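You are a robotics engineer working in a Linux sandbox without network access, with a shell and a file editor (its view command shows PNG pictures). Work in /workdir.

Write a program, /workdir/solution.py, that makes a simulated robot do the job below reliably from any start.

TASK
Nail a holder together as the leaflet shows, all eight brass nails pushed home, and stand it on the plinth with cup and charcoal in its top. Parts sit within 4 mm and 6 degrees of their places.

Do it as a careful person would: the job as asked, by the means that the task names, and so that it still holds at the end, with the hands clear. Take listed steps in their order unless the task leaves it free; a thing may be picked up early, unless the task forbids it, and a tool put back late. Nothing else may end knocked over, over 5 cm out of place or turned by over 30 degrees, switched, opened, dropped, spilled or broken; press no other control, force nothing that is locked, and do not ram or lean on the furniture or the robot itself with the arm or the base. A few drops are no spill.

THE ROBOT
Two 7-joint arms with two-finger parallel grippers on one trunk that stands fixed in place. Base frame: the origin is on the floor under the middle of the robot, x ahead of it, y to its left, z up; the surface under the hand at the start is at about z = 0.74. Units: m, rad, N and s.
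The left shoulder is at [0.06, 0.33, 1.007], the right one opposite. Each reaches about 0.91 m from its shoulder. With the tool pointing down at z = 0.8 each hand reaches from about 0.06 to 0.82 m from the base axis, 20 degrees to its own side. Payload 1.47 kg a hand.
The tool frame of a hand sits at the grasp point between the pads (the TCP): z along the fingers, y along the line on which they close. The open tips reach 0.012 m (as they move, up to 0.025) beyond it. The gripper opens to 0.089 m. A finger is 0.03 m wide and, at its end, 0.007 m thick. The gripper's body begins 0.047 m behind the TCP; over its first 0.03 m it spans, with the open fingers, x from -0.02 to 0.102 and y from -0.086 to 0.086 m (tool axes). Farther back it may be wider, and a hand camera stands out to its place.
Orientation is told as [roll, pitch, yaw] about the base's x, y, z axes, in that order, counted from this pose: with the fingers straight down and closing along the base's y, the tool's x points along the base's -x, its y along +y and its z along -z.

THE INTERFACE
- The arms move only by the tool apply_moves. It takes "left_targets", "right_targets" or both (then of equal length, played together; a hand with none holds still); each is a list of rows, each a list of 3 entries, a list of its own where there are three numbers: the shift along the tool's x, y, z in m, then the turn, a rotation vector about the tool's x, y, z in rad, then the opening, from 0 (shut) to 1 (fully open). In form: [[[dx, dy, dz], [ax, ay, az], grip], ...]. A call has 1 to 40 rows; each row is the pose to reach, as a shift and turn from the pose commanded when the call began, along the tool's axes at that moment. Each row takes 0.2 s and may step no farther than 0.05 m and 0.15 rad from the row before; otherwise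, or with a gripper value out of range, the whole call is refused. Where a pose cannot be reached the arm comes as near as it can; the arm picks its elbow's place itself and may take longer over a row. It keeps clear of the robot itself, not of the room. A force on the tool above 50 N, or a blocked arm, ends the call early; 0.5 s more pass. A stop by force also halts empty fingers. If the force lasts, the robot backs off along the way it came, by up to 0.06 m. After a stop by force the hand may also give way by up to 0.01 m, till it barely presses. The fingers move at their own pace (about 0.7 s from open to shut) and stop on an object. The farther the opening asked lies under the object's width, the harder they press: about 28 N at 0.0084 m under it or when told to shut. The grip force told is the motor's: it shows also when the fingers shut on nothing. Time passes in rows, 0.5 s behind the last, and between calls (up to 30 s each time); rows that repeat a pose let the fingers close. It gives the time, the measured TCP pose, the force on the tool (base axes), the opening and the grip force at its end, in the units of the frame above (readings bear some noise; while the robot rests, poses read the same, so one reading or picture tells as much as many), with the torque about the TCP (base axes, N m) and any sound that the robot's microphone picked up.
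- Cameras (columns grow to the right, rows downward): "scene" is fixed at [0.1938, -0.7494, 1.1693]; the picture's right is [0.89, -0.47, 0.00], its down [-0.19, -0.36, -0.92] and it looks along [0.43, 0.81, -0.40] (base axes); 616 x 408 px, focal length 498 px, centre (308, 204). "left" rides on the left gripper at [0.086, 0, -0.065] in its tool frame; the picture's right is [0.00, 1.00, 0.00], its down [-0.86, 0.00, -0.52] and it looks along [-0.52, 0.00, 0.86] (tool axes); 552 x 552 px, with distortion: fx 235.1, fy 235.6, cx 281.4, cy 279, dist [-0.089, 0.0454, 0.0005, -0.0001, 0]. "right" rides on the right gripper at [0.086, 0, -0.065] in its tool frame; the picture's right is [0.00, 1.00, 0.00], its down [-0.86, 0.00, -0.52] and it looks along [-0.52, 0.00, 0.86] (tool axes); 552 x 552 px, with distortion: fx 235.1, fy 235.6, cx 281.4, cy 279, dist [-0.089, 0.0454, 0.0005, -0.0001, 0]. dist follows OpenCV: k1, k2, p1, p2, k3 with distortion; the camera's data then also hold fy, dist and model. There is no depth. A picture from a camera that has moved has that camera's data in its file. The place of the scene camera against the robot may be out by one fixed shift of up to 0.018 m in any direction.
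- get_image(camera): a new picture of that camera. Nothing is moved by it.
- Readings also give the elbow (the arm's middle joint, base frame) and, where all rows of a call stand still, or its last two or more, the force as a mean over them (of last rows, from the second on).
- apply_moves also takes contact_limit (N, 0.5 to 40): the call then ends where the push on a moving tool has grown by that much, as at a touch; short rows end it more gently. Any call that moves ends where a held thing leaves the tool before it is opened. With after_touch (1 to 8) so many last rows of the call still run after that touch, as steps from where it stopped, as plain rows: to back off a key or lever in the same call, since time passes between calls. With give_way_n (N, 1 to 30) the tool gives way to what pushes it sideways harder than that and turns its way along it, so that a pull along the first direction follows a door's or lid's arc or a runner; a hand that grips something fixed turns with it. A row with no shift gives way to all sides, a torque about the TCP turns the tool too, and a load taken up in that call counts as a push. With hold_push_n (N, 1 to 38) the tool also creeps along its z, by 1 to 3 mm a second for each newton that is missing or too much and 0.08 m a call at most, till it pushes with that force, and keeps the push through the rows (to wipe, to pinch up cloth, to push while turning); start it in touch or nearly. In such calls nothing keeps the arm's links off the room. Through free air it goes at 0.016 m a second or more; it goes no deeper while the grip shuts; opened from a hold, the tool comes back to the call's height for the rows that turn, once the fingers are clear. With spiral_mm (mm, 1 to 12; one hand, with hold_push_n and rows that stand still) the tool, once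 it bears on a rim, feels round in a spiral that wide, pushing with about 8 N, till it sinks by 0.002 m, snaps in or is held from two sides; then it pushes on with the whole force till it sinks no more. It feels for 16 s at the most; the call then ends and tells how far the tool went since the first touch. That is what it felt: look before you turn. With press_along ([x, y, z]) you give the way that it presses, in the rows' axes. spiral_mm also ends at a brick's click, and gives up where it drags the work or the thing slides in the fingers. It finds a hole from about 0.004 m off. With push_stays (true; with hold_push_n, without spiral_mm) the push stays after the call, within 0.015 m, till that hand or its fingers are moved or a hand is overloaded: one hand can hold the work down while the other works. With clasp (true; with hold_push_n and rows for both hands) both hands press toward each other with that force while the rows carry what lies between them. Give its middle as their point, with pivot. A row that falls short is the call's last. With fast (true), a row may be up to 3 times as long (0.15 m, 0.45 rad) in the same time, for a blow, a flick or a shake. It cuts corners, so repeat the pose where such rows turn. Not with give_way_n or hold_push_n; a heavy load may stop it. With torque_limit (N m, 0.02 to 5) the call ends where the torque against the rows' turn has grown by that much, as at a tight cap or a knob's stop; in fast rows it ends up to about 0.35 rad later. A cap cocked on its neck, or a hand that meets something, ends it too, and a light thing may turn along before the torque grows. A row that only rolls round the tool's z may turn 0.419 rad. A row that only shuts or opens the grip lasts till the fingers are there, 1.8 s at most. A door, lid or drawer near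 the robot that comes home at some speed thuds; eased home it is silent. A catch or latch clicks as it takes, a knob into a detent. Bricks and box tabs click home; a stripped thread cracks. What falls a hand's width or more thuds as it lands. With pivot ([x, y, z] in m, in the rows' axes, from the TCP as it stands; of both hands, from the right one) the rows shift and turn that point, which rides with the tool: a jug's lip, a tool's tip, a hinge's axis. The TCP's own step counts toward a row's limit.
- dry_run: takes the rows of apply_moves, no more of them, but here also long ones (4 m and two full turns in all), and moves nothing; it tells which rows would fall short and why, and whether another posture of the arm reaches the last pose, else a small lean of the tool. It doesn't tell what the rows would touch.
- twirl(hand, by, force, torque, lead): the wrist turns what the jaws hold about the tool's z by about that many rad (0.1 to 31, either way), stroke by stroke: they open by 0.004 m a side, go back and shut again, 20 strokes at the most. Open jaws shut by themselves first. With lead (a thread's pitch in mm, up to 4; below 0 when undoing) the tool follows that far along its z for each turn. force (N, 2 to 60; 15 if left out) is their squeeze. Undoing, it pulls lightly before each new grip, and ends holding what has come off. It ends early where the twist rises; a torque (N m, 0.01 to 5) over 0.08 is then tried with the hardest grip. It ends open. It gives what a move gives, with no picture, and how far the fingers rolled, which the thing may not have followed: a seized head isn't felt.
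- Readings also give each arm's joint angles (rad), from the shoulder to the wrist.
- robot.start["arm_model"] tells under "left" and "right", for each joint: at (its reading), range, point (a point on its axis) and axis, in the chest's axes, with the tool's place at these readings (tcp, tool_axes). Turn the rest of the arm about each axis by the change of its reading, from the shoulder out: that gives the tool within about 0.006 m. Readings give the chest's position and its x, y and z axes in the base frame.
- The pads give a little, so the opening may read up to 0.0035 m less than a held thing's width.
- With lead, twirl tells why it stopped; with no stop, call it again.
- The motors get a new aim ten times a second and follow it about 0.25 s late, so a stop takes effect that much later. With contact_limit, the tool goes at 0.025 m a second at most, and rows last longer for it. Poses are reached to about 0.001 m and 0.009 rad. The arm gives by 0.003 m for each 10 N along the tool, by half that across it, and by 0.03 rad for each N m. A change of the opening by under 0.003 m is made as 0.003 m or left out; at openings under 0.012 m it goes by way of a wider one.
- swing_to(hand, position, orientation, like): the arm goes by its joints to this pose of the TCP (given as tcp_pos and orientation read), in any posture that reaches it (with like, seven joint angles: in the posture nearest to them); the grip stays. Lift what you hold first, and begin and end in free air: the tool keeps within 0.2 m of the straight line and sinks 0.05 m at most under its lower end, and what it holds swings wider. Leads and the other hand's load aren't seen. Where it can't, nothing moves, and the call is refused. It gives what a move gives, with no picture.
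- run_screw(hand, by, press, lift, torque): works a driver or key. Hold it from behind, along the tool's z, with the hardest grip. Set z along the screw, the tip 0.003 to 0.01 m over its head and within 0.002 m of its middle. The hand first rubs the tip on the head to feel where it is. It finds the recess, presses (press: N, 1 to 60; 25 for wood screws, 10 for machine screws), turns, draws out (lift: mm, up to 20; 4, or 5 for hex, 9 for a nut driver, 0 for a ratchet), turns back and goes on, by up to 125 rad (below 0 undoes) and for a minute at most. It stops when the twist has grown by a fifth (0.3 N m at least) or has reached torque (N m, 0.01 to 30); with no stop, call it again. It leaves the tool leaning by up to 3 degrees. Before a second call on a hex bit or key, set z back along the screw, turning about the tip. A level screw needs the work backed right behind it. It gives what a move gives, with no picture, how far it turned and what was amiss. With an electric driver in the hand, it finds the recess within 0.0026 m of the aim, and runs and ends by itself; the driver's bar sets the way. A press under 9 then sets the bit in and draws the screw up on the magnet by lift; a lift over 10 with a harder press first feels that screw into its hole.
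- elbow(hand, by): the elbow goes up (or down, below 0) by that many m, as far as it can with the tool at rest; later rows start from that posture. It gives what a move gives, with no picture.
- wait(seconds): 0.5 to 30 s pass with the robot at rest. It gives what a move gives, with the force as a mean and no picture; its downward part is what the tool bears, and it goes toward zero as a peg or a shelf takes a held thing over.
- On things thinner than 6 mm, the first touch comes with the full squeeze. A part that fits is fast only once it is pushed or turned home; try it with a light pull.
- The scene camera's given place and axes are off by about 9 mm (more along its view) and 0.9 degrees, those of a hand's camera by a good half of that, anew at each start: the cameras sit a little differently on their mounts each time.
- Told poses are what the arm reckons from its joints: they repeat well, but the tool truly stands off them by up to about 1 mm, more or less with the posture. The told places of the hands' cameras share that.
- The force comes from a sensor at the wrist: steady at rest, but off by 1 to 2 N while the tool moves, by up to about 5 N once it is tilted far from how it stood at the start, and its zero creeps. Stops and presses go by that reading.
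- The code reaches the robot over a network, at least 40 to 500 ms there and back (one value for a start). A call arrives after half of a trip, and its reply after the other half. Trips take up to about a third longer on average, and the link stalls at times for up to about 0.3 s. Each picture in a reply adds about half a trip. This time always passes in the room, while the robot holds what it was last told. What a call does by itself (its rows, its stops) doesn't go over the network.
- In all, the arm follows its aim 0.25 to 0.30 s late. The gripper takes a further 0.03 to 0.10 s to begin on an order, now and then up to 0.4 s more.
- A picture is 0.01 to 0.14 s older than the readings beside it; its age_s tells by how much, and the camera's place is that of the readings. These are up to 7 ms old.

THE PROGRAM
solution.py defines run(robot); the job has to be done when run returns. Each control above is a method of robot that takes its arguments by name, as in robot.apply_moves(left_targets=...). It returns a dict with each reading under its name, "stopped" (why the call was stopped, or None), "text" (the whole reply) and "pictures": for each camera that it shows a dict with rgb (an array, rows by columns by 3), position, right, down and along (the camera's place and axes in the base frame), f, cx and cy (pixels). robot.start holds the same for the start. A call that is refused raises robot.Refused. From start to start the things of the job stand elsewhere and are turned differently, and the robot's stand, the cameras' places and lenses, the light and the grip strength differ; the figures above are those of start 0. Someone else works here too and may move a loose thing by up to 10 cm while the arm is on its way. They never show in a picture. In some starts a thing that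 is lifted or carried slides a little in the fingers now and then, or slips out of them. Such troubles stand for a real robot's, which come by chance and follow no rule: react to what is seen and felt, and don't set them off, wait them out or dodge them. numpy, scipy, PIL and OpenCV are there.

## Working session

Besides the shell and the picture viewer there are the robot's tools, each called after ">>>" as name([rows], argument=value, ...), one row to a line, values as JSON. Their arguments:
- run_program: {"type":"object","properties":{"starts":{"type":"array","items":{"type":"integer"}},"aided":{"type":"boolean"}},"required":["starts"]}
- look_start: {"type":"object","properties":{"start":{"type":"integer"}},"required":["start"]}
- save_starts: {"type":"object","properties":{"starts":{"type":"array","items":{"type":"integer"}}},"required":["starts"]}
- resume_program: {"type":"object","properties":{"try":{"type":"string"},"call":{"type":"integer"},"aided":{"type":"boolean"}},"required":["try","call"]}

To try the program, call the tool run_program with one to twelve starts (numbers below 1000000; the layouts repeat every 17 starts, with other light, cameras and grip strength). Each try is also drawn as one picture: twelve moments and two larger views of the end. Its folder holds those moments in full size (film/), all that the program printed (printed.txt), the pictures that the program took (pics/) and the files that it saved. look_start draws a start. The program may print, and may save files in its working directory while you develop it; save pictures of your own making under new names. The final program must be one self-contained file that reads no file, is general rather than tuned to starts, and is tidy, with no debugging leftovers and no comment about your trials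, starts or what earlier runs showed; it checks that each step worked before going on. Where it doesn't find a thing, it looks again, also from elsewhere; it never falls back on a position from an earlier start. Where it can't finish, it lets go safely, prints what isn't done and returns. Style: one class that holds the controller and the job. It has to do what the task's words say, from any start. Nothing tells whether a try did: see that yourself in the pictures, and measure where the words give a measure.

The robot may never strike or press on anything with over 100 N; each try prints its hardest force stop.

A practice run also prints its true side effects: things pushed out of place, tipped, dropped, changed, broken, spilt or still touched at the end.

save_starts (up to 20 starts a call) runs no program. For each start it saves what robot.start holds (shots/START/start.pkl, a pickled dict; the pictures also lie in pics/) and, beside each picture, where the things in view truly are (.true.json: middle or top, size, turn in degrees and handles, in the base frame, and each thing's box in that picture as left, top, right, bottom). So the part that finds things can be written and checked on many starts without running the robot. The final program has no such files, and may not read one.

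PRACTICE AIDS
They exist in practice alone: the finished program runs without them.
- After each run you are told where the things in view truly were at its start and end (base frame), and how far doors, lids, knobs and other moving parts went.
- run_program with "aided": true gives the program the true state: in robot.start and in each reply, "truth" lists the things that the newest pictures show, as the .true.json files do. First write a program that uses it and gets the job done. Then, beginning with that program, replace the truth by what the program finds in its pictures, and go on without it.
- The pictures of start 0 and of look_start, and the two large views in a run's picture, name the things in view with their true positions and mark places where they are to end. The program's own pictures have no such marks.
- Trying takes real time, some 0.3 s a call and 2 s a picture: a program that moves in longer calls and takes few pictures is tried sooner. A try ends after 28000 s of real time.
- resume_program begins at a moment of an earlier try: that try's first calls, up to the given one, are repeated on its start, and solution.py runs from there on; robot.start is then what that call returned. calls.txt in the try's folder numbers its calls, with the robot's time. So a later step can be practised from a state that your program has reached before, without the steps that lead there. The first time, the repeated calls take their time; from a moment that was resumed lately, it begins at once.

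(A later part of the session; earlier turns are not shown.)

View /workdir/runs/041_start238/film.png

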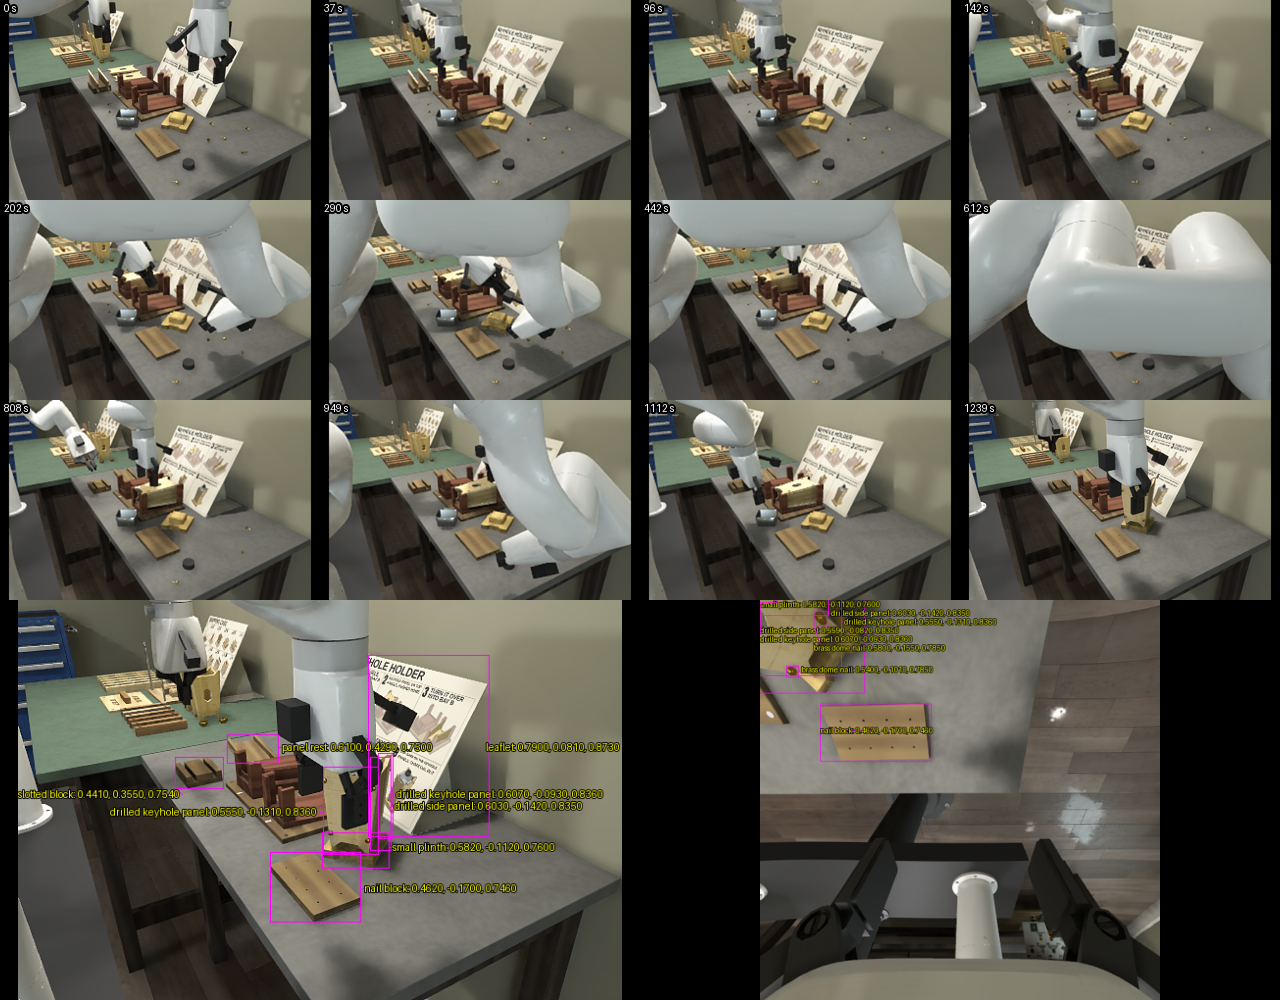

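```bash
cd /workdir && dev/G 041_start238 0 9999 170 | tail -22; grep -n -m1 -B8 -A6 "stops so far" runs/041_start238/log.txt | cut -c1-260; grep -n -m1 -B8 -A4 "stops so far" runs/038_start228/log.txt | cut -c1-260
```

```text
#599 1112s refit cup 0.70 <[432.5 -9 738.8] [0 0.2 55.6]> by[0.16 0.19 -0.41] [-0.19 0.13 -0.08]
#599 1112s === STEP stand the holder on the plinth
#599 1112s fetch holder right 0.0 g1 right 2.6 g1
#602 1118s refit holder 0.79 <[583.8 44.1 801.7] [-0.3 0.1 0.1]> by[0.02 -0.19 0.06] [-0.07 0.08 -0.05]
#612 1141s refit holder 0.75 <[581.7 -112 876.3] [-45.1 -89.8 81.8]> by[-0.09 0.60 0.17] [0.02 -0.09 0.09]
#612 1141s refit plinth 0.79 <[581.7 -113.2 738.9] [-0.1 0 36.6]> by[-0.22 -0.85 -1.26] [0.02 0.02 -0.17]
#618 1157s refit plinth 0.69 <[582.3 -112.9 739] [-0.1 0 36.3]> by[0.62 0.24 0.17] [0.00 -0.00 -0.35]
#618 1157s sits holder 0.73 <[-0.6 0.8 0.2] [0.2 0.2 0.1]>
#618 1157s === STEP hang the cup in the holder
#618 1157s fetch cup right 0.0 g15 right 0.4 g15
#624 1172s refit cup 0.69 <[432.5 -8.6 739.3] [-0 0.3 55.7]> by[0.00 0.41 0.48] [-0.03 0.00 0.12]
#634 1187s refit cup 0.71 <[582.8 -113.2 927.3] [-0.4 -0.2 36.4]> by[-1.12 0.36 -0.47] [-0.16 -0.29 0.09]
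#634 1187s refit holder 0.75 <[580.9 -112.5 836.5] [-27.7 -89.6 64.7]> by[-0.76 -0.21 1.59] [-0.05 0.08 0.53]
#640 1200s refit holder 0.69 <[580.9 -112.5 836.7] [-16.2 -89.7 53.1]> by[0.03 0.07 0.17] [0.07 0.03 -0.07]
#640 1200s sits cup 0.69 <[0.3 0.4 0.2] [-0.3 0.2 0]>
#640 1200s === STEP lay the charcoal in the cup
#640 1200s fetch charcoal right 0.1 g1 right 2.0 g1
#643 1206s refit charcoal 0.75 <[487.5 -309.2 747] [0.1 -0.1 136.3]> by[0.84 -0.54 -0.98] [-0.00 0.10 4.30]
#651 1222s refit charcoal 0.71 <[581.1 -111.9 929.8] [-0.6 -1.2 35.1]> by[-0.32 -0.08 -0.21] [0.03 1.70 1.87]
#651 1222s refit cup 0.64 <[580.1 -113.2 862.9] [-0.4 0.4 37.1]> by[-0.93 -1.26 -0.66] [0.01 -0.04 0.14]
#658 1236s refit cup 0.65 <[580.4 -113.6 862.3] [-0.4 0.5 37.2]> by[0.34 -0.42 -0.64] [0.00 0.05 0.11]
#658 1236s sits charcoal 0.80 <[-0.6 0.4 0.3] [-0 -0 0]>
377-#246 454s   . move l <[630.5 152.6 869.5] [-0.1 -3.6 0.2]> e [1.1 0.1 6.8] F [-2.4 0.5 9.9] w 0 21.9
378-#246 454s    press 4.4338 [-0.4123 0.3871 -0.025] 10.2375 [1.9902 -0.5906]
379-#247 456s   . move l <[630.5 152.5 869.4] [-0.1 -3.7 0.1]> e [1.3 -0.4 9.7] F [-5.3 1.4 15.9] w 0 22.3
380-#247 456s    press 4.3339 [-0.4064 0.487 -0.0247] 16.4004 [4.5231 -1.4849]
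381-#248 457s   . move l <[630.5 152.9 869.3] [-0.2 -3.8 0.1]> e [1.6 -0.5 12.6] F [-5.5 1 18.4] w 0 22
382-#248 457s    press 4.2344 [-0.4004 0.0869 -0.024] 18.9075 [4.5738 -1.0826]
383-#249 458s   . move l <[630.4 152.7 869.3] [-0.1 -3.9 0.1]> e [1.7 -0.8 15.6] F [-9.2 2.3 25] w 0 21.9
384-#249 458s    press 4.2402 [-0.3008 0.2869 -0.0182] 25.7174 [7.8681 -2.3764]
385:#250 460s   . move l <[630.4 153.7 869.8] [-0.1 -3.3 0.1]> e [0.3 0.7 0.5] F [0 -1.4 0.5] w 0 22.7 stops so far: 1, the hardest at 50 N stopped in row 4 (left hand): the force on the tool passed its limit at 50 N (the readings are from after the stop); the
386-#250 460s pressed to 4.7403 [0 -1.4 0.5] True
387-#251 461s   . move l <[628.6 153.2 895.8] [-0.2 -3.4 0.1]> e [0 0.2 0.8] F [0.4 -0.8 -0.3] w 0 22.8 stops so far: 1, the hardest at 50 N
388-#251 461s === STATE 251 after push nail 3 home in keyhole panel 1
389-#251 461s === STEP push nail 4 home in keyhole panel 1
390-#251 461s fetch nail 5 right 0.0 g15 left 0.0 g1
391-#252 470s   . move r <[566.5 -287.7 845.7] [20.5 43 -50.6]> e [0.1 0.2 -0.1] F [-0.2 -0.3 0.1] w 88.8 0 stops so far: 1, the hardest at 50 N
205-#132 277s   . move l <[431.8 60.2 863.2] [-0.4 -3.6 0.1]> e [0 -1.1 4.7] F [-3.5 0.9 8.7] w 0 18
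206-#132 277s    press 4.0449 [-0.4539 0.4852 -0.0284] 9.3297 [3.4261 -0.9919]
207-#133 278s   . move l <[431.8 60.1 863] [-0.5 -3.7 0.1]> e [0.3 -1.6 7.5] F [-5.1 1.4 13.7] w 0 17.8
208-#133 278s    press 3.8452 [-0.4417 0.585 -0.0277] 14.4191 [4.713 -1.4875]
209-#134 280s   . move l <[431.8 59.9 862.9] [-0.3 -3.7 0.1]> e [0.6 -2.4 10.4] F [-6.7 2.5 17.5] w 0 18.2
210-#134 280s    press 3.7452 [-0.4355 0.7849 -0.0275] 18.3113 [6.0736 -2.5841]
211-#135 281s   . move l <[431.8 59.8 862.8] [-0.4 -3.8 0]> e [0.8 -3.3 13.3] F [-8 2.7 22.6] w 0 18.4
212-#135 281s    press 3.6453 [-0.4294 0.8849 -0.0272] 23.4818 [7.0555 -2.7796]
213:#136 283s   . move l <[430.4 59.7 863.2] [-0.1 -3.4 0.1]> e [-1 -1 0.4] F [0.6 0.2 -0.4] w 0 19.6 stops so far: 1, the hardest at 50 N stopped in row 4 (left hand): the force on the tool passed its limit at 50 N (the readings are from after the stop); the 
214-#136 283s pressed to 4.1306 [0.6 0.2 -0.4] True
215-#137 284s   . move l <[429 59.9 890] [-0.1 -3.5 0.1]> e [-0.7 -0.8 0.9] F [0.3 0 -0.5] w 0 19.9 stops so far: 1, the hardest at 50 N
216-#137 284s === STATE 137 after push nail 1 home in keyhole panel 1
217-#137 284s === STEP push nail 2 home in keyhole panel 1
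```

```bash
cd /workdir && sed -n 80,419p src/f_job.py
```

```text
    """The controller of the two arms, and the job that they do."""

    def __init__(self, robot):
        self.robot = robot
        self.mishaps = Trouble, robot.Refused, ValueError, LookupError
        self.readings = dict(robot.start)
        chest = shift(*self.readings["chest position"])
        chest[:3, :3] = Rotation.from_matrix(np.transpose(self.readings["chest axes"])).as_matrix()
        self.arm = {hand: arm_from(self.readings["arm_model"][hand], chest) for hand in OTHER}
        self.aim = {hand: self.measured(hand) for hand in OTHER}
        self.opening = {hand: WIDE_OPEN for hand in OTHER}
        self.mounts = {hand: [] for hand in OTHER}
        self.correction = {hand: None for hand in OTHER}
        self.load = {hand: None for hand in OTHER}
        self.things = {}
        self.nails_seen, self.nails_left = 0, 2 * len(HOLES)
        self.standing, self.snapped, self.taken_from = None, False, np.eye(4)
        self.chance, self.variety = np.random.default_rng(0), 0
        self.note("table", box((-2000, 2000), (-2000, 2000), (-500, 0)), shift(z=TABLE_TOP))

    # Readings

    def measured(self, hand):
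        pose = np.eye(4)
        pose[:3, :3] = Rotation.from_euler("xyz", self.readings[hand + "_orientation"]).as_matrix()
        return placed(pose @ DOWN, self.readings[hand + "_tcp_pos"])

    def joints(self, hand):
        return np.array(self.readings[hand + "_joint angles"])

    def width(self, hand):
        return self.readings[hand + "_width"]

    def force(self, hand):
        return np.array(self.readings[hand + "_force"])

    # What is where

    def note(self, name, shape, pose):
        self.things[name] = thing(name, shape, pose)
        return self.things[name]

    def others(self, *names):
        return [item for name, item in self.things.items() if name not in names and not item.lost]

    def loose_nails(self):
        return [item for item in self.others() if item.shape is NAIL]

    def bulk(self, hand, pose=None):
        """A hand, its load and its arm as things, where they are or at another pose."""
        posture = self.joints(hand) if pose is None else self.plan(hand, [pose])[1]
        pose, load = self.aim[hand] if pose is None else pose, self.load[hand]
        items = [hand_at(pose, self.width(hand))] + ([thing(load.name, load.shape, pose @ load.pose)] if load else [])
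        if posture is not None:
            _, (elbow,), (wrist,) = forward(self.arm[hand], posture)
            items += [thing("arm", LIMB, placed(turn_between([0, 0, 1], unit(elbow - end)), end)) for end in (wrist, self.arm[hand].point[0])]
        return items

    def room(self, hand, poses, width=None):
        """The room round a hand and its load at each pose. The other arm counts as thicker than it is."""
        width, load = width or self.width(hand), self.load[hand]
        return np.minimum(clearance(poses, width, self.others(), load), clearance(poses, width, self.bulk(OTHER[hand]), load) - 15 * MM)

    # Planning

    def cheapest(self, options, judge=lambda option: 0):
        """Of (cost, option) pairs, the best option once the judge's cost is added. After trouble, chance has a say."""
        best, least = None, np.inf
        costs = np.array([cost for cost, _ in options]) + self.chance.uniform(0, self.variety ** 0.75, len(options))
        for i in np.argsort(costs):
            if costs[i] + 0.15 >= least:
                break
            cost = costs[i] + judge(options[i][1])
            if cost < least:
                best, least = options[i][1], cost
        return best

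    def awkwardness(self, hand, postures):
        """A cost of postures: near joint limits, stretched, twisted, with a low elbow or near something."""
        arm = self.arm[hand]
        tool, elbow, wrist = forward(arm, postures)
        spare = np.minimum(postures - arm.range[:, 0], arm.range[:, 1] - postures)
        stretch = norm(wrist - arm.point[0])
        room = gaps(np.stack([elbow * part + wrist * (1 - part) for part in (0, 0.4, 1)], 1), self.others()).min(1)
        cost = (12 * (np.maximum(0.5 - spare, 0) ** 2).sum(1) + 0.3 * postures[:, 2] ** 2 + 0.25 * postures[:, 4] ** 2
                + 40 * np.maximum(stretch - longest(arm) + 0.03, 0) + 60 * np.maximum(0.37 - stretch, 0) ** 2
                + 1.5 * np.maximum(-postures[:, 5], 0) + 10 * np.maximum(arm.point[0, 2] + 0.08 - elbow[:, 2], 0))
        across = norm((np.stack([wrist, each(tool, (0, 0, -0.22))]) - self.arm[OTHER[hand]].point[0])[..., :2]).min(0)
        possible = ((spare.min(1) > 0.1) & (stretch < longest(arm) - 4 * MM) & (stretch > 0.19)
                    & (room > 0.065) & (across > 0.25))
        return np.where(possible, cost, np.inf)

    def plan(self, hand, poses, near=None, haste=0.03):
        """The cost of going through poses that lie close together, and the posture to begin with."""
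        later, later_cost = None, None
        for pose in poses[::-1]:
            postures = postures_for(self.arm[hand], pose, 360)
            cost = self.awkwardness(hand, postures) if len(postures) else np.zeros(0)
            postures, cost = postures[cost < np.inf], cost[cost < np.inf] / len(poses)
            if not len(postures):
                return np.inf, None
            if later is not None:
                jump = cdist(postures, later, "sqeuclidean")
                cost = cost + np.where(jump < 2.5, 0.5 * jump + later_cost, np.inf).min(1)
            later, later_cost = postures, cost
        later_cost = later_cost + haste * ((later - (self.joints(hand) if near is None else near)) ** 2).sum(1)
        return later_cost.min(), later[later_cost.argmin()]

    def swing_is_clear(self, hand, needed, start, end):
        parts = np.linspace(0, 1, 7 + int(8 * abs(end - start).max()))
        poses, elbows, wrists = forward(self.arm[hand], start + parts[:, None] * (end - start))
        path, forearm = poses[:, :3, 3], np.linspace(wrists, elbows, 4)
        return (cdist(path, np.linspace(path[0], path[-1])).min(1).max() < 0.19 and path[:, 2].min() > path[[0, -1], 2].min() - 0.045
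                and gaps(forearm, self.others() + self.bulk(OTHER[hand])).min() > 0.06 and self.room(hand, poses).min() > needed)

    def stop_between(self, hand, start, goal, scatter):
        """A posture, chosen by chance, that has the hand over the straight way from one posture to another."""
        arm, part = self.arm[hand], self.chance.uniform(-0.25, 1.25, 1).clip(0, 1)
        posture = start + part * (goal - start) + self.chance.normal(0, scatter, 7)
        first, last, pose = forward(arm, [start, goal, posture])[0]
        place = (first + part * (last - first))[:3, 3]
        home = unit(arm.point[0, :2] - place[:2])
        offset = np.r_[home * self.chance.normal(0.1, 0.2), self.chance.uniform(0, 0.6)] * (0.15 + scatter)
        found = self.plan(hand, [placed(pose, place + offset)], posture, 2)[1]
        return posture if found is None else found

    def hazard(self, hand, places):
        """What a way through places costs by the metre: with a load, more when it is high or not over the table."""
        if not self.load[hand]:
            return 1
        beyond = self.things["jig"].pose[0, 3] + TABLE[0, 0] + 0.08 - places[..., 0]
        return 1 + 30 * beyond.clip(0) + 8 * (places[..., 2] - TABLE_TOP).clip(0)

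    def route(self, hand, goal):
        """The postures by way of which an arm best gets to the goal, clear of everything."""
        arm, stops = self.arm[hand], np.array([self.joints(hand), goal])
        ends = forward(arm, stops)[0]
        needed = np.clip(self.room(hand, ends).min(), 8 * MM, AIR) - 6 * MM
        hindmost = min(ends[:, 0, 3].min() - 0.02, 0.25)
        clear = functools.lru_cache(None)(lambda i, j: self.swing_is_clear(hand, needed, stops[i], stops[j]))
        if clear(0, 1) and (not self.load[hand] or norm(stops[1] - stops[0]) < 1.5):
            return []
        for scatter in (0.05, 0.25, 0.35, 0.45):
            more = np.array([self.stop_between(hand, *stops[:2], scatter) for _ in range(50)])
            poses = forward(arm, more)[0]
            good = (self.awkwardness(hand, more) < 12) & (self.room(hand, poses) > AIR) & (poses[:, 0, 3] > hindmost)
            stops = np.vstack([stops, more[good]])
            swings = np.linspace(stops[:, None], stops[None], 5)
            places = forward(arm, swings.reshape(-1, 7))[0][:, :3, 3].reshape(swings.shape[:3] + (3,))
            lengths = norm(np.diff(places, axis=0)) + 0.02 * norm(swings[1] - swings[0])
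            costs = 0.1 + (lengths * self.hazard(hand, (places[1:] + places[:-1]) / 2)).sum(0)
            for _ in range(200):
                path, before = [1], dijkstra(costs, indices=0, return_predecessors=True)[1]
                while path[0]:
                    path.insert(0, before[path[0]])
                blocked = [leg for leg in zip(path, path[1:]) if not clear(*leg)]
                if not blocked:
                    return stops[path[1:-1]]
                costs[tuple(np.transpose(blocked))] += 1000
        raise NoWay(f"the {hand} arm finds no free way")

    def clear_of(self, hand, pose, wanted=AIR, least=0.0, opening=None):
        """The nearest pose with the room wanted that a straight way, gone with the opening, joins to a pose."""
        if not least and self.room(hand, [pose])[0] > wanted:
            return pose
        up, back, home = np.array([0, 0, 1]), -pose[:3, 2], unit(self.arm[hand].point[0] - pose[:3, 3])
        distances, options = np.arange(0, 0.2, 0.005), []
        direct = (up, back) if self.load[hand] or back[2] > STEEP else (back,)
        any_way = up, back, up + back, up + home, back + home, home, up + (0, SIDE[hand], 0)
        for direction in direct if least else any_way:
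            poses = [shift(*unit(direction) * far) @ pose for far in distances]
            room = self.room(hand, poses)
            passage = self.room(hand, poses, opening) if opening else room
            passage = np.minimum(passage, 4 * passage)
            loss = np.maximum.accumulate(np.minimum(np.maximum.accumulate(passage), 10 * MM) - passage).clip(0)
            cost = 20 * distances + (loss + (wanted + 3 * MM - room).clip(0) / 3 + (least - distances).clip(0)) / MM + 200 * (room < 9 * MM)
            options.append((cost.min() + 0.7 * bool(options), poses[cost.argmin()]))
        return self.cheapest(options, lambda option: 9 * (self.plan(hand, [option, pose])[0] == np.inf))

    # Moving

    def swing(self, hand, pose, posture, splits=3):
        """Goes to a pose by the joints. A way that the robot refuses is gone in parts, the shortest ones by feel."""
        angles = Rotation.from_matrix((pose @ DOWN)[:3, :3]).as_euler("xyz")
        try:
            self.readings.update(self.robot.swing_to(hand=hand, position=pose[:3, 3].tolist(),
                                                     orientation=angles.tolist(), like=posture.tolist()))
        except self.robot.Refused:
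            self.log("refused", splits, pose @ DOWN, posture)  #dev
            middle = (self.joints(hand) + posture) / 2
            if splits:
                self.swing(hand, forward(self.arm[hand], middle)[0][0], middle, splits - 1)
                self.swing(hand, pose, posture, splits - 1)
            else:
                self.move(hand, pose, contact_limit=8)
        self.aim[hand] = pose
        self.trace("swing", hand)  #dev
        if abs(self.joints(hand) - posture).max() > 0.1: self.log("  . unlike", (self.joints(hand) - posture).round(2))  #dev
        if self.readings["stopped"] or not close(self.measured(hand), pose, 5 * MM, 0.05):
            self.readings.update(self.robot.wait(seconds=1))
            self.aim[hand] = self.measured(hand)
            self.trace("wait", hand)  #dev
            self.check_holds()
            raise Trouble(f"the {hand} arm was stopped on its way")
        self.check_holds()

    def withdraw(self, hand, wanted=AIR):
        pose = self.clear_of(hand, self.aim[hand], wanted)
        if pose is not self.aim[hand]:
            self.move(hand, pose, **{"contact_limit": 15} if self.room(hand, [self.aim[hand]])[0] < 5 * MM else {})

    def travel(self, hand, pose, *onward):
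        """Takes a hand through free air to a pose, in a posture that also suits the poses onward."""
        if close(self.aim[hand], pose, 0.04, 0.5):
            room = self.room(hand, np.linspace(self.aim[hand], pose, 9))
            if room.min() > room[[0, -1]].min() - MM:
                self.move(hand, pose)
                return
        self.withdraw(hand)
        gate = self.clear_of(hand, pose)
        cost, posture = self.plan(hand, [gate, pose, *onward])
        if cost == np.inf or clearance([pose], self.width(hand), self.bulk(OTHER[hand]), self.load[hand])[0] < 0:
            raise NoWay(f"a pose is out of the {hand} arm's reach")
        stops = self.route(hand, posture)
        while len(stops):
            self.swing(hand, forward(self.arm[hand], stops)[0][0], stops[0])
            stops = stops[1:] if abs(self.joints(hand) - stops[0]).max() < 0.2 else self.route(hand, posture)
        self.swing(hand, gate, posture)
        if gate is not pose:
            self.move(hand, pose)

    def move(self, hand, pose, creep=0.0, step=1.2 * MM, **options):
        """Moves a hand straight to a pose, the last stretch in short steps. Tells whether nothing stopped it."""
        start = self.aim[hand]
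        change = inverse(start) @ pose
        way, angle = change[:3, 3], rotvec(change)
        slow = min(1.0, creep / max(norm(way), 1e-6))
        brisk = int(np.ceil((1 - slow) * max(norm(angle) / 0.1, norm(way) / 0.02, 0.5)))
        gentle = min(int(np.ceil(slow * max(norm(way) / step, norm(angle) / 0.03, 0.5))), 40 - brisk)
        parts = np.r_[np.linspace(0, 1 - slow, brisk + 1)[1:], np.linspace(1 - slow, 1, gentle + 1)[1:]]
        rows = [[(way * part).tolist(), (angle * part).tolist(), self.opening[hand] / WIDE_OPEN] for part in parts]
        self.readings.update(self.robot.apply_moves(**{hand + "_targets": rows}, **options))
        self.aim[hand] = pose
        self.snapped |= "snap" in self.readings["text"]
        self.trace("move", hand)  #dev
        arrived = not self.readings["stopped"] and close(self.measured(hand), pose, (15 + 1.5 * norm(self.force(hand))) * MM, 0.1)
        if not arrived:
            got = np.clip((inverse(start) @ self.measured(hand))[:3, 3] @ way / max(way @ way, 1e-12), 0, 1)
            on_line = start @ nudge(got * np.r_[way, angle])
            self.aim[hand] = on_line if close(on_line, self.measured(hand), 3 * MM, 0.03) else self.measured(hand)
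        self.check_holds()
        return arrived

    def press(self, hand, goal, most):
        """Pushes straight toward a pose till it is reached or the force is at its most, and eases off.

        The arm sags sideways under the load, which is made up for step by step. Gives the distance that was left.
        """
        idle, way = self.force(hand), unit((goal - self.aim[hand])[:3, 3])
        self.move(hand, goal, 1, 0.8 * MM, contact_limit=3)
        for _ in range(30):
            missing = (goal - self.measured(hand))[:3, 3]
            self.log("   press", missing @ way / MM, (missing - missing @ way * way) / MM, (idle - self.force(hand)) @ way, ((idle - self.force(hand)) - (idle - self.force(hand)) @ way * way)[:2])  #dev
            if missing @ way < 0.5 * MM or (idle - self.force(hand)) @ way > (min(most, 23) if self.snapped else most):
                break
            self.move(hand, shift(*missing + (3 * MM - missing @ way) * way) @ self.aim[hand], 1)
        self.move(hand, shift(*-(missing @ way) * way) @ goal, 1, 4 * MM)
        return missing @ way

    def set_fingers(self, hand, width):
        width = float(np.clip(width, 0, WIDE_OPEN))
        if width != self.opening[hand]:
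            self.opening[hand] = width
            self.move(hand, self.aim[hand])
        return self.width(hand)

    def check_holds(self):
        for hand, load in self.load.items():
            if load and self.width(hand) < self.opening[hand] + MM:
                self.load[hand] = None
                if not self.load[OTHER[hand]]:
                    self.note(load.name, load.shape, self.aim[hand] @ load.pose).lost = True
                raise Trouble(f"the {load.name} slipped out of the {hand} hand")

    # Seeing

    def picture(self, hand):
        picture = self.robot.get_image(camera=hand)["pictures"][hand]
        self.mounts[hand].append(inverse(self.measured(hand)) @ told_camera(picture))
        mount = np.mean(self.mounts[hand], 0)
        mount[:3, :3] = Rotation.from_matrix(mount[:3, :3]).as_matrix()
        correction, margin = (np.eye(4), 8 * MM) if self.correction[hand] is None else (self.correction[hand], 2.5 * MM)
        view = make_view(picture, mount, correction, self.width(hand), margin)
        view.hand = hand
        view.partner = solids_of([hand_at(self.measured(OTHER[hand]), self.width(OTHER[hand]))])
        self.keep(hand, picture, view)  #dev
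        return view

    def look(self, hand, point, distance, yaw, along=(0, 0, -1)):
        """Takes a picture of a point, looking about along a direction, with the hand turned about to the yaw."""
        def fault(pose):
            ray = point - carry(pose, EYE)
            return 15 * abs(norm(ray) - distance) + norm((unit(ray) - along) * (1.4, 1.4, 5)) ** 2 + 12 * (1 - unit(ray) @ pose[:3, :3] @ SIGHT)

        def judge(pose):
            if self.room(hand, [pose])[0] < 12 * MM:
                return np.inf
            return self.plan(hand, [pose])[0] + 3 * hidden(carry(pose, EYE), point + AROUND, screens).mean()

        screens = [planes for planes in solids_of(self.others() + self.bulk(OTHER[hand])[:1]) if gap_to(point[None], [planes])[0] > 6 * MM]
        (x, y), options = unit(point[:2] - self.arm[hand].point[0, :2]), []
        for angle, lean, farther in itertools.product(np.arange(-180, 180, 30) * DEG, np.arange(0, 61, 12) * DEG, (0, 0.025, 0.05, 0.09, 0.16)):
            pose = turn(y * lean, -x * lean) @ turn(z=yaw + angle) @ DOWN
            pose = placed(pose, point - pose[:3, :3] @ (SIGHT * (distance + farther) + EYE))
            options.append((0.5 * lean + abs(angle) + fault(pose), pose))
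        pose = self.cheapest(options, judge)
        if pose is None:
            raise NoWay(f"the {hand} hand can't look there")
        self.travel(hand, pose)
        return self.picture(hand)

    def make_way(self, hand, work):
        """Takes a hand to its own side of where its partner is going to work, unless it is there."""
        def nuisance(pose, bulk):
            room = min(clearance([pose], self.width(hand), avoid, self.load[hand])[0], clearance(partner_poses, WIDE_OPEN, bulk).min())
            return max(0.08 - room, 0) + max(0.05 - SIDE[hand] * (pose[1, 3] - work[1, 3]), 0)

        def judge(pose):
            if self.room(hand, [pose])[0] < AIR:
                return np.inf
            return self.plan(hand, [pose], haste=0.2)[0] + 500 * nuisance(pose, self.bulk(hand, pose))

        partner_poses = work, shift(z=0.08) @ work
        avoid = [item for pose in partner_poses for item in self.bulk(OTHER[hand], pose)]
        if nuisance(self.aim[hand], self.bulk(hand)):
            places = (0.42, 0.17, 0.22), (0.42, 0.3, 0.22), (0.4, 0.45, 0.25), (0.33, 0.58, 0.27), (0.25, 0.72, 0.36)
            pose = self.cheapest([(4 * y, shift(x, SIDE[hand] * y, TABLE_TOP + z) @ turn(z=yaw * DEG) @ DOWN)
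                                  for yaw in range(0, 360, 45) for x, y, z in places], judge)
            if pose is not None:
                self.travel(hand, pose)
```

```bash
cd /workdir && sed -n '240,252p' runs/041_start238/calls.txt | cut -c1-420; grep -m1 "stops so far" runs/041_start238/log.txt;  dev/L 041_start238 238 250 200 | grep -v "   press"
```

```text
240 442.7 s apply_moves
241 443.8 s apply_moves
242 444.9 s apply_moves
243 450.5 s apply_moves
244 451.8 s apply_moves
245 453.1 s apply_moves
246 454.5 s apply_moves
247 455.8 s apply_moves
248 457.1 s apply_moves
249 458.4 s apply_moves
250 460.0 s apply_moves
251 461.2 s apply_moves
252 469.6 s apply_moves
#250 460s   . move l <[630.4 153.7 869.8] [-0.1 -3.3 0.1]> e [0.3 0.7 0.5] F [0 -1.4 0.5] w 0 22.7 stops so far: 1, the hardest at 50 N stopped in row 4 (left hand): the force on the tool passed its limit at 50 N (the readings are from after the stop); the commanded pose is now the measured one
#238 440s move l <[631 153.3 866.3] [0.4 -3.5 0.1]> e [-0.2 0 0.2] F [-0.3 -1.9 0.9] w 8.8 27.5
#238 440s pushed to [-0.0477 -0.1902 14.8933] [-0.3 -1.9 0.9]
#239 442s move l <[631.8 154.5 866.4] [0.4 -3.4 0.1]> e [0.6 1.2 0.3] F [0.5 -0.5 0.2] w 15.5 0
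#240 443s move l <[630.4 154.1 889.2] [0.4 -3.4 0.1]> e [0.5 0.8 0] F [0.1 -0.6 0.2] w 15.5 0
#241 444s move l <[628.9 153.9 887.9] [-0.1 -3.1 0.2]> e [-0.1 0.9 -0.1] F [0.3 -0.1 -0.2] w 15.5 0
#242 445s move l <[628.9 153.8 887.8] [-0.1 -3.1 0.2]> e [-0.1 0.8 -0.2] F [0.2 -0.1 -0.2] w 0 22.1
#243 450s move l <[630.2 153.7 871.8] [-0.1 -3.1 0.2]> e [-0.2 0.7 6.8] F [-0.2 -0.8 0.7] w 0 22.1 stopped in row 24 (left hand): CONTACT
#244 452s move l <[630.5 152.8 871.6] [-0.1 -3.3 0.2]> e [0.6 0.5 2.8] F [-1.8 0.2 5.3] w 0 21.9
#245 453s move l <[630.3 152.9 871.2] [-0.1 -3.6 0.2]> e [0.8 0.4 5.5] F [-1.6 0 8.2] w 0 22.1 heard: snap
#246 454s move l <[630.5 152.6 869.5] [-0.1 -3.6 0.2]> e [1.1 0.1 6.8] F [-2.4 0.5 9.9] w 0 21.9
#247 456s move l <[630.5 152.5 869.4] [-0.1 -3.7 0.1]> e [1.3 -0.4 9.7] F [-5.3 1.4 15.9] w 0 22.3
#248 457s move l <[630.5 152.9 869.3] [-0.2 -3.8 0.1]> e [1.6 -0.5 12.6] F [-5.5 1 18.4] w 0 22
#249 458s move l <[630.4 152.7 869.3] [-0.1 -3.9 0.1]> e [1.7 -0.8 15.6] F [-9.2 2.3 25] w 0 21.9
#250 460s move l <[630.4 153.7 869.8] [-0.1 -3.3 0.1]> e [0.3 0.7 0.5] F [0 -1.4 0.5] w 0 22.7 stops so far: 1, the hardest at 50 N stopped in row 4 (left hand): the force on the tool passed its limit
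#250 460s pressed to 4.7403 [0 -1.4 0.5] True
```

```bash
cd /workdir && cat src/e_nail.py; grep -n "TRIES\|^AIR" src/*.py | head
```

```text
# Nails in pictures.

def yellowness(tone):
    return (tone[..., 1] - tone[..., 2]) / (tone[..., 1] + 0.3)


def surface(grid, solids):
    """The points of a grid, let down onto the table or onto the solids."""
    points = at_height(grid, TABLE_TOP)
    for planes in solids:
        roofs = planes[planes[:, 2] > 0.01]
        tops = np.dstack([grid, ((-grid @ roofs[:, :2].T - roofs[:, 3]) / roofs[:, 2]).min(-1)])
        higher = (gap_to(tops, [planes]) < 0.1 * MM) & (tops[..., 2] > points[..., 2])
        points[higher] = tops[higher]
    return points


def brass_spots(views, solids, low, high):
    """Places where the pictures agree on something small and yellow, the plainest first."""
    points = surface(ground_grid(low, high, 1.5 * MM), [planes for planes in solids if planes[:, 2].max() > 0.99]) + (0, 0, HEAD_RADIUS)
    maps, spots = [], []
    for view in views:
        yellow = cv2.morphologyEx(cv2.GaussianBlur(yellowness(view.tone), (0, 0), 0.8), cv2.MORPH_TOPHAT, np.ones((17, 17)))
        maps.append(cv2.dilate(yellow, np.ones((3, 3))))
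        plan = cv2.GaussianBlur(sample(yellow * view.free, project(view, points)), (0, 0), 1.5)
        peaks = points[(plan > 0.05) & (plan == cv2.dilate(plan, np.ones((13, 13)))) & (norm(points - view.camera[:3, 3]) < 0.45)]
        spots.append(peaks[in_sight(view, peaks, solids)])
    spots = np.vstack(spots)
    if not len(spots):
        return []
    weights = np.array([in_sight(view, spots, solids) / (1 + (norm(spots - view.camera[:3, 3]) / 0.35) ** 6) for view in views])
    values = np.array([sample(yellow, project(view, spots)) for view, yellow in zip(views, maps)])
    plain = ((weights * np.sqrt(values)).sum(0) / (weights.sum(0) + 0.1)) ** 2
    found = []
    for i in np.argsort(-plain):
        if plain[i] > 0.03 and all(norm(spots[i] - spot) > 12 * MM for _, spot in found):
            found.append((plain[i], spots[i]))
    return found


def brass_at(view, point):
    """Whether a view is much yellower at a point than round it."""
    yellow = yellowness(view.tone)
    inner, outer = (np.median(sample(yellow, project(view, point + offsets))) for offsets in (AROUND / 8, AROUND))
    return inner > outer + 0.05


def patch_of(view, points, radius, solids=()):
    """The rays and colours of the pixels that look at the space round some points, past the hands and the solids."""
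    eye, centre = view.camera[:3, 3], points.mean(0)
    distance = norm(centre - eye)
    if unit(centre - eye) @ view.camera[:3, 2] < 0.55:
        return None
    half = int(2 * (radius + norm(points - centre).max()) / distance * view.focal[0]) + 2
    pixels = (ground_grid((-half, -half), (half, half), 1) + project(view, centre).round()).reshape(-1, 2).astype(int)
    pixels = pixels[((pixels >= 0) & (pixels < view.free.shape[::-1])).all(1)]
    if len(pixels) < 100:
        return None
    rays = rays_of(view, pixels)
    depths = rays @ (points - eye).T
    misses = dot(points - eye, points - eye) - depths ** 2
    ends = eye + rays * np.take_along_axis(depths, misses.argmin(1)[:, None], 1)
    keep = misses.min(1) < radius ** 2
    keep[keep] = ~(hidden(eye, ends[keep], view.partner + solids_at(hand_shape(view.width), view.tool))
                   | hidden(eye, (ends + radius * rays)[keep], solids))
    if keep.sum() < 100:
        return None
    colours = view.tone[pixels[keep, 1], pixels[keep, 0]]
    return SimpleNamespace(eye=eye, rays=rays[keep], blur=0.4 * distance / view.focal[0], yellow=yellowness(colours),
                           colours=orth(colours - colours.mean(0), 1e-4))


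def nail_cover(patch, pose, blur):
    """How much of each pixel a nail covers, scaled to mean 0 and length 1."""
    balls = carry(pose, NAIL_BALLS[:, :3]) - patch.eye
    outside = (np.sqrt(np.maximum(dot(balls, balls) - (patch.rays @ balls.T) ** 2, 0)) - NAIL_BALLS[:, 3]).min(1)
    cover = -np.tanh(outside / (2 * np.hypot(patch.blur, blur)))
    return unit(cover - cover.mean())


def likeness(patches, pose, blur=0.0):
    """How well a nail at the pose goes with pixels that are yellow and of a colour of their own, up to 1."""
    def match(patch):
        cover = nail_cover(patch, pose, blur)
        return np.sqrt(max(cover @ unit(patch.yellow - patch.yellow.mean()), 0) * norm(cover @ patch.colours))

    return np.average([match(patch) for patch in patches], weights=[len(patch.rays) for patch in patches])


def fit_nail(patches, guesses, spread, frame=None):
    """Lays a nail on the patches, from the best of the guesses. Gives its pose and its likeness."""
    patches = [patch for patch in patches if patch]
    if not patches:
        return guesses[0], 0.0
    pose, change = max(guesses, key=lambda guess: likeness(patches, guess, 0.6 * MM)), np.zeros(6)

    def misfit(c):
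        covers = [nail_cover(p, nudged(pose, c, frame), blur) for p in patches]
        return np.concatenate([(cover - p.colours @ (cover @ p.colours)) * len(cover) ** 0.5 for p, cover in zip(patches, covers)])

    for blur in np.array([1, 1, 0.6, 0.6, 0.3, 0.3, 0, 0, 0, 0]) * MM:
        change = solve(misfit, 0.1, np.maximum(spread, 1e-7), 10, change)
    pose = nudged(pose, change, frame)
    return pose, likeness(patches, pose)


def fit_loose_nail(patches, guesses, spread):
    """The same for a nail that may point any way: once its head is found, the shank is swept round it.

    A shank that shows counts for more than one that would be hidden.
    """
    def merit(fit):
        shown = sum((nail_cover(patch, fit[0], 0) > 0).sum() for patch in patches if patch)
        return (fit[1] + 0.01 * (fit is first)) * shown ** 0.12

    first = fit_nail(patches, guesses, spread)
    head = shift(*carry(first[0], (0, 0, 0.7 * MM)))
    sweep = [head @ turn(z=yaw * DEG) @ inverse(head) @ first[0] for yaw in range(12, 352, 4)]
    return max([first] + [fit_nail(patches, sector, spread) for sector in np.array_split(sweep, 4)], key=merit)


def patches_at(views, spot, solids):
    """The sharpest patches round a spot, without the things that stand up beside it.

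    They are all from one hand, as the two cameras may disagree by more than a shank's width.
    """
    ground = (0, 0, -1, spot[2] - HEAD_RADIUS + 3 * MM)
    screens = [np.vstack([planes, ground]) for planes in grown(solids, 2 * MM) if gap_to(spot[None] - (0, 0, 6 * MM), [planes])[0] > 0]
    views, sets = [view for view in views if in_sight(view, spot[None], solids)[0]], []
    for hand in OTHER:
        patches = [patch_of(view, spot[None], 26 * MM, screens) for view in views if view.hand == hand]
        sets.append(sorted(filter(None, patches), key=lambda patch: patch.blur)[:4])
    return max(sets, key=lambda patches: sum(len(patch.rays) for patch in patches))


def resting_nail(views, spot, solids, rests, tilt=0):
    """The pose and the likeness of a nail that rests at a spot in about one of the given ways."""
    guesses = shift(*spot) @ rests
    room = gap_to(each(guesses, NAIL_POINT), solids)
    guesses = guesses[room >= min(room.max(), -2 * MM)]
    return fit_loose_nail(patches_at(views, spot, solids), guesses, [0.01, 0.01, 0, tilt, tilt, 0.5])


def small_and_yellow(view):
    """A view in which only what is small and yellow stands out."""
    yellow = cv2.morphologyEx(yellowness(view.tone), cv2.MORPH_TOPHAT, cv2.getStructuringElement(cv2.MORPH_ELLIPSE, (19, 19)))
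    return SimpleNamespace(**{**vars(view), "tone": 0.7 - yellow[..., None] * (0, 0, 1)})


def fallen_nail(views, spot, solids, chance):
    """The same for a nail that may also stand on its head or lean on something. What is pale counts for less."""
    def any_way(position, count):
        return [placed(turn_between([0, 0, 1], direction), position) for direction in unit(chance.normal(size=(count, 3)))]

    views, free = [small_and_yellow(view) for view in views], [0.01] * 3 + [0.7] * 3
    patches = patches_at(views, spot + (0, 0, 6 * MM), solids)
    fits = [resting_nail(views, spot, solids, LYING_NAILS), resting_nail(views, spot, solids, UPRIGHT_NAILS, 0.3)]
    starts = [[pose] for pose, _ in fits] + [[any_way(position, 1)[0] for position in chance.normal(spot, 5 * MM, (400, 3))]]
    first, _ = max((fit_nail(patches, guesses, free) for guesses in starts), key=lambda fit: fit[1])
    for guesses in ([first], any_way(first[:3, 3], 400)):
        pose, like = fit_nail(patches, guesses, free)
        shank = carry(pose, np.linspace(0.4 * NAIL_POINT, NAIL_POINT, 5))
        lowest = min(gap_to(shank, solids).min(), shank[:, 2].min() - TABLE_TOP)
        fits.append((pose, (like - 0.07) * (abs(lowest) < 5 * MM)))
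    pose, like = max(fits, key=lambda fit: fit[1])
    yellow = max([patch.yellow[np.argsort(nail_cover(patch, pose, 0))[-60:]].mean() for patch in patches], default=0)
    return pose, like * min(yellow / 0.2, 1)


def hole_in(view, mouth):
    """Where a view shows a hole on the surface of a mouth's pose, and how dark it is."""
    grid = at_height(ground_grid((-8 * MM, -8 * MM), (8 * MM, 8 * MM), 0.1 * MM), 0)
    light = sample(view.tone, project(view, carry(mouth, grid)))[..., :2].mean(-1)
    dark = cv2.morphologyEx(light, cv2.MORPH_BLACKHAT, cv2.getStructuringElement(cv2.MORPH_ELLIPSE, (47, 47)))
    dark = np.where(norm(grid) < 2.5 * MM, cv2.GaussianBlur(dark, (0, 0), 7), 0)
    return carry(mouth, grid.reshape(-1, 3)[dark.argmax()]), dark.max() / light.max()
src/f_job.py:3:TRIES = 12
src/f_job.py:4:AIR = 25 * MM
src/j_work.py:161:        for self.variety in range(TRIES):
src/j_work.py:172:                if self.variety == TRIES - 1:
```

```bash
cd /workdir && dev/L 041_start242 962 1006 150 | grep -v "swing"; dev/L 041_start242 1384 1398 150;  dev/L 041_start242 1674 1692 150
```

```text
#962 1902s move r <[450.3 -238.3 882.3] [101.1 -35.7 -19.2]> e [-0.3 -0.2 0.4] F [-1.7 1 0.7] w 15.7 0
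#963 1904s move r <[457.1 -210.7 887] [101.1 -35.8 -19.2]> e [0.1 -0.5 0.5] F [-2.2 0.7 0.4] w 15.7 0.1
#964 1905s move r <[457.1 -210.5 887] [101.5 -35.4 -19.4]> e [0.1 -0.3 0.5] F [-2.1 1.2 0.5] w 9.2 28.2
#965 1906s move l <[466.1 -154.6 902.5] [-42.5 30.6 45.5]> e [-0.1 0.3 0.1] F [2.3 0.5 -1.1] w 14 0.1
#966 1908s move l <[450.3 -103.5 946.8] [-42.5 30.5 45.5]> e [-0.5 -0.5 -0.1] F [2.5 0.4 -1] w 14 0
#971 1917s move r <[528.7 -19.4 891.8] [-0.2 3.5 -180]> e [0.4 0.3 0.7] F [-0.8 -0.9 0] w 9.2 28
#972 1917s pic 190 r set_nail<nail
#972 1917s refit keyhole panel 2 0.8723 <[482.2 -54.9 833.8] [0.1 -3.4 0.1]> by [0.0488 -0.2625 0.2437] [-0.0021 0.1237 -0.0002]
#972 1917s refit nail 4 0.8361 <[530.5 -19.8 871.1] [-176.5 8 -89.5]> by [0.0725 0.4678 -0.0105] [7.8204 -0 -0]
#973 1919s move r <[528.7 -16.5 891.2] [7.7 3.7 180]> e [0.5 -0.1 0.3] F [-0.7 -0.9 -0.4] w 9.2 28.2
#974 1924s move r <[529.1 -16.5 881.4] [7.6 3.7 180]> e [-0.2 -0.1 8.5] F [-0.9 -1.2 0.3] w 9.2 27.7 stopped in row 22 (right hand): CONTACT
#975 1925s move r <[529.4 -9.4 892.1] [7.7 3.7 180]> e [0.6 -0 -0] F [-1 -1.1 -0.2] w 9.2 27.8
#976 1925s pic 191 r set_nail<nail
#976 1925s refit keyhole panel 2 0.8824 <[482.1 -54.9 833.9] [0.1 -3.4 0.1]> by [-0.0934 0.0109 0.0665] [-0.0709 0.0007 -0.0258]
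#976 1925s hole [-0.5991 0.0988 -0.0362] 0.3766
#976 1925s refit nail 4 0.8772 <[530.3 -12.5 871.2] [-176.3 0.2 -90]> by [-0.9385 -0.1912 0.0041] [0.0991 -0 -0]
#976 1925s in hand <[-0.4 0.2 21.1] [-0 -7.9 90]> nominal <[0 0 20.6] [0 0 90]>
#977 1926s move r <[529.3 -10 884] [7.7 3.6 -180]> e [0.3 -0.3 0.1] F [-0.8 -0.9 0.1] w 9.2 28.1
#978 1929s move r <[529.7 -9.3 878] [7.7 3.6 -180]> e [0.3 0.4 1.5] F [-1 -1.1 2.3] w 0 22.9 stopped in row 11 (right hand): the held thing left the t
#978 1929s TROUBLE the nail 4 slipped out of the right hand 
#978 1929s === STATE 978 trouble
#979 1930s move r <[529.6 -9.9 897.4] [7.7 3.5 180]> e [0.3 -0.2 -0.6] F [-0.9 -1.1 -0.7] w 0 22.4
#981 1933s move r <[420.8 -299.8 959.6] [-0.1 -0.1 -180]> e [0.8 0.2 -0.4] F [-0.5 -0.6 0] w 88.8 0
#983 1936s pic 192 r look<looks_at
#985 1940s move l <[419.9 299.6 959.9] [-0.2 -0.1 89.9]> e [-0.1 -0.4 -0.1] F [0 0.1 -0.4] w 88.8 0
#987 1943s pic 193 l look<looks_at
#990 1948s pic 194 l look<looks_at
#992 1953s unlike [-0.12 0 0.12 -0 -0 0 0]
#993 1953s pic 195 r look<looks_at
#995 1956s pic 196 r look<looks_at
#998 1960s pic 197 r look<looks_at
#1000 1963s pic 198 r look<looks_at
#1003 1967s pic 199 l look<looks_at
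#1005 1970s pic 200 l look<looks_at
#1005 1970s fallen nail 0.1959 [532.665 -13.2879 845.179] 0.5131 <[534.5 -19.2 842.7] [-17.2 -5.6 3.9]>
#1384 2635s swing r <[530.6 -13.3 923.6] [-0.1 -0.1 42.9]> e [0.1 1.1 -0.2] F [-1.1 -1.6 -0.3] w 88.8 0.1 q [1.4 0.6 -1 1.7 0.5 1.2 2.6]
#1385 2635s pic 341 r look<looks_at
#1386 2638s swing r <[506.8 -29.6 913.3] [-23.4 5.4 131.7]> e [0.5 0.3 0.3] F [-1.3 -1.2 -0.2] w 88.8 0.2 q [0.8 0.1 -0.2 2.3 -0.1 0.4 1.5]
#1387 2638s pic 342 r look<looks_at
#1388 2640s swing r <[420 -300.5 959.7] [-0.1 -0 134.8]> e [0 -0.5 -0.3] F [-0.7 -1.4 -0.3] w 88.8 0 q [0.2 -0.4 -0.1 2.4 -0 1.1 0.9]
#1389 2644s swing l <[519.1 -2.6 920.2] [11.4 3.2 -137]> e [-0.8 0.5 0.5] F [0 -0.4 -0.5] w 88.8 0 q [0.6 0.2 0.1 2 -0.1 0.7 1.4]
#1390 2644s pic 343 l look<looks_at
#1391 2646s swing l <[510.8 -22.1 924] [0.1 0.1 -77.3]> e [-0.2 -0.3 0.2] F [-0.4 -0.4 -0.4] w 88.8 0.1 q [0.7 0.4 -0 1.7 0 1.1 2.4]
#1392 2646s pic 344 l look<looks_at
#1392 2646s fallen nail 0.2224 [532.042 -13 845.143] 0.6856 <[532.7 -14.7 852.6] [157.2 -3.6 -11.2]>
#1392 2646s fetch fallen nail 16 left 0.9 g0 left 0.0 g0
#1393 2660s swing l <[532.9 9.2 908.8] [-9.9 21.1 61.1]> e [-1 0.2 0.5] F [0.6 -0.4 -0.7] w 88.8 0.1 q [0.2 0.3 0.3 1.9 0.4 0.8 -1.8]
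#1394 2660s pic 345 l take<fetch
#1394 2660s refit fallen nail 16 0.845 <[533 -15.4 852.3] [158.8 -9.2 160.6]> by [0.3392 -0.7488 -0.2358] [0.0321 -0.0414 -174.204]
#1395 2666s move l <[532.2 -1.2 907.1] [-9.7 20.6 -60]> e [-2 6.6 -1] F [-0.4 -0.1 -0.4] w 15.7 0.1 left hand out of reach, approached as far as the a
#1396 2667s move l <[532.1 -1.4 907.3] [-9.7 20.6 -60]> e [-1.4 22.1 39.6] F [-0.4 0 -0.5] w 15.7 0 left hand out of reach, approached as far as the a
#1397 2668s move l <[532.1 -1.5 907.3] [-9.7 20.6 -60]> e [-0.1 -0.3 0.2] F [-0.5 -0.3 -0.5] w 15.7 0
#1397 2668s TROUBLE the left hand met something 
#1397 2668s === STATE 1397 trouble
#1398 2672s swing l <[400.4 449.8 990.2] [-0.1 -0 89.8]> e [0.4 -0.2 0.2] F [0.1 -0.3 -0.5] w 15.7 0.2 q [-0.4 -0.4 0.1 2.4 0 1.2 -1.9]
#1674 3178s swing r <[516.2 -23.7 929.7] [6.3 -10.3 4]> e [0.1 -0.4 0] F [-1.5 -1.6 -0.1] w 88.8 0.2 q [0.4 0.2 0.2 2 -0 0.8 -2.6]
#1675 3178s pic 449 r look<looks_at
#1676 3185s swing r <[532.1 -15.7 923.9] [0 -0.2 94.4]> e [-0.1 -0.6 0.1] F [-1.5 -1.4 0] w 88.8 0 q [0.7 0.4 -0.1 1.7 0 1.1 2.1]
#1677 3185s pic 450 r look<looks_at
#1678 3187s swing r <[548.1 -11.5 971.5] [-0.1 -0.2 -175.5]> e [-0.4 0.2 -0.2] F [-1.6 -1.6 0] w 88.8 0 q [0.5 0.4 0 1.5 -0 1.2 0.5]
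#1679 3187s pic 451 r look<looks_at
#1680 3190s swing r <[420.3 -299.8 959.9] [-0.1 -0.2 180]> e [0.3 0.2 -0.1] F [-1.3 -0.9 0.3] w 88.8 0.1 q [0.1 -0.4 -0 2.4 -0 1.1 0.1]
#1681 3194s swing l <[530.9 -10.5 924] [-0.1 0.2 -85.4]> e [-1 0.4 0.2] F [-0.3 -0.3 -0.2] w 88.8 0.1 q [0.6 0.4 0 1.6 -0 1.1 2.3]
#1682 3194s pic 452 l look<looks_at
#1682 3194s fallen nail 0.19 [532.042 -13 845.143] 0.671 <[531 -15.7 852.9] [-175.6 15.5 -112.7]>
#1682 3194s fetch fallen nail 17 left 0.6 g0 left 0.0 g0
#1683 3204s swing l <[520.1 -27.9 911.6] [0.2 16.1 -128.5]> e [-0.4 0.9 0.5] F [-1.2 -0.4 0.2] w 88.8 0.1 q [0.8 0.4 -0.1 1.6 -0.3 1.1 1.8]
#1684 3204s pic 453 l take<fetch
#1684 3204s refit fallen nail 17 0.9006 <[532.6 -15.1 853.1] [164 0.1 12]> by [1.5941 0.5926 0.1679] [0.0586 0.128 -129.718]
#1685 3209s move l <[523.8 -18.2 911.7] [-0.2 15.9 101.9]> e [-0.7 0 0.4] F [0.3 -0.4 -0.2] w 15.7 0
#1686 3212s move l <[530.6 -9.9 872.9] [-0.1 15.9 102.1]> e [-0.8 -0.4 0] F [0.3 -0.4 -0.2] w 15.7 0.1
#1687 3214s move l <[530.7 -9.9 873.1] [-0.1 15.9 102.1]> e [-0.7 -0.4 0.2] F [0.2 -0.5 0.3] w 9.2 28
#1688 3216s move l <[528.5 1.1 911.8] [-0.1 15.9 102.1]> e [-0.7 -0.1 0.5] F [0.5 -0.5 -0.1] w 8.9 27.9
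#1689 3220s swing l <[528.6 1.6 912.7] [0.8 3.4 -165.1]> e [-0.4 0.2 0.2] F [-0.2 -0.4 0.5] w 8.9 28.1 q [0.6 0.4 0 1.8 -0.1 1 0.9]
#1690 3221s move l <[529.4 -19 891.4] [0.7 3.3 -165]> e [0.4 0.8 0.1] F [-0.3 -0.2 0.1] w 8.9 27.5
#1691 3221s pic 454 l set_nail<nail
#1691 3221s refit keyhole panel 2 0.8731 <[483.8 -54.7 833.5] [0 -3.2 0.1]> by [1.6587 0.1858 -0.3595] [-0.0325 0.165 0.0119]
#1691 3221s refit fallen nail 17 0.7116 <[530.8 -18.5 870.7] [176 32.7 102.8]> by [0.5693 -0.3872 0.0251] [-32.105 -0 0]
#1692 3224s move r <[420 -299.8 960] [-0.1 -0.2 180]> e [0 0.2 0] F [-1.7 -1.5 0.3] w 13.5 0.1
```

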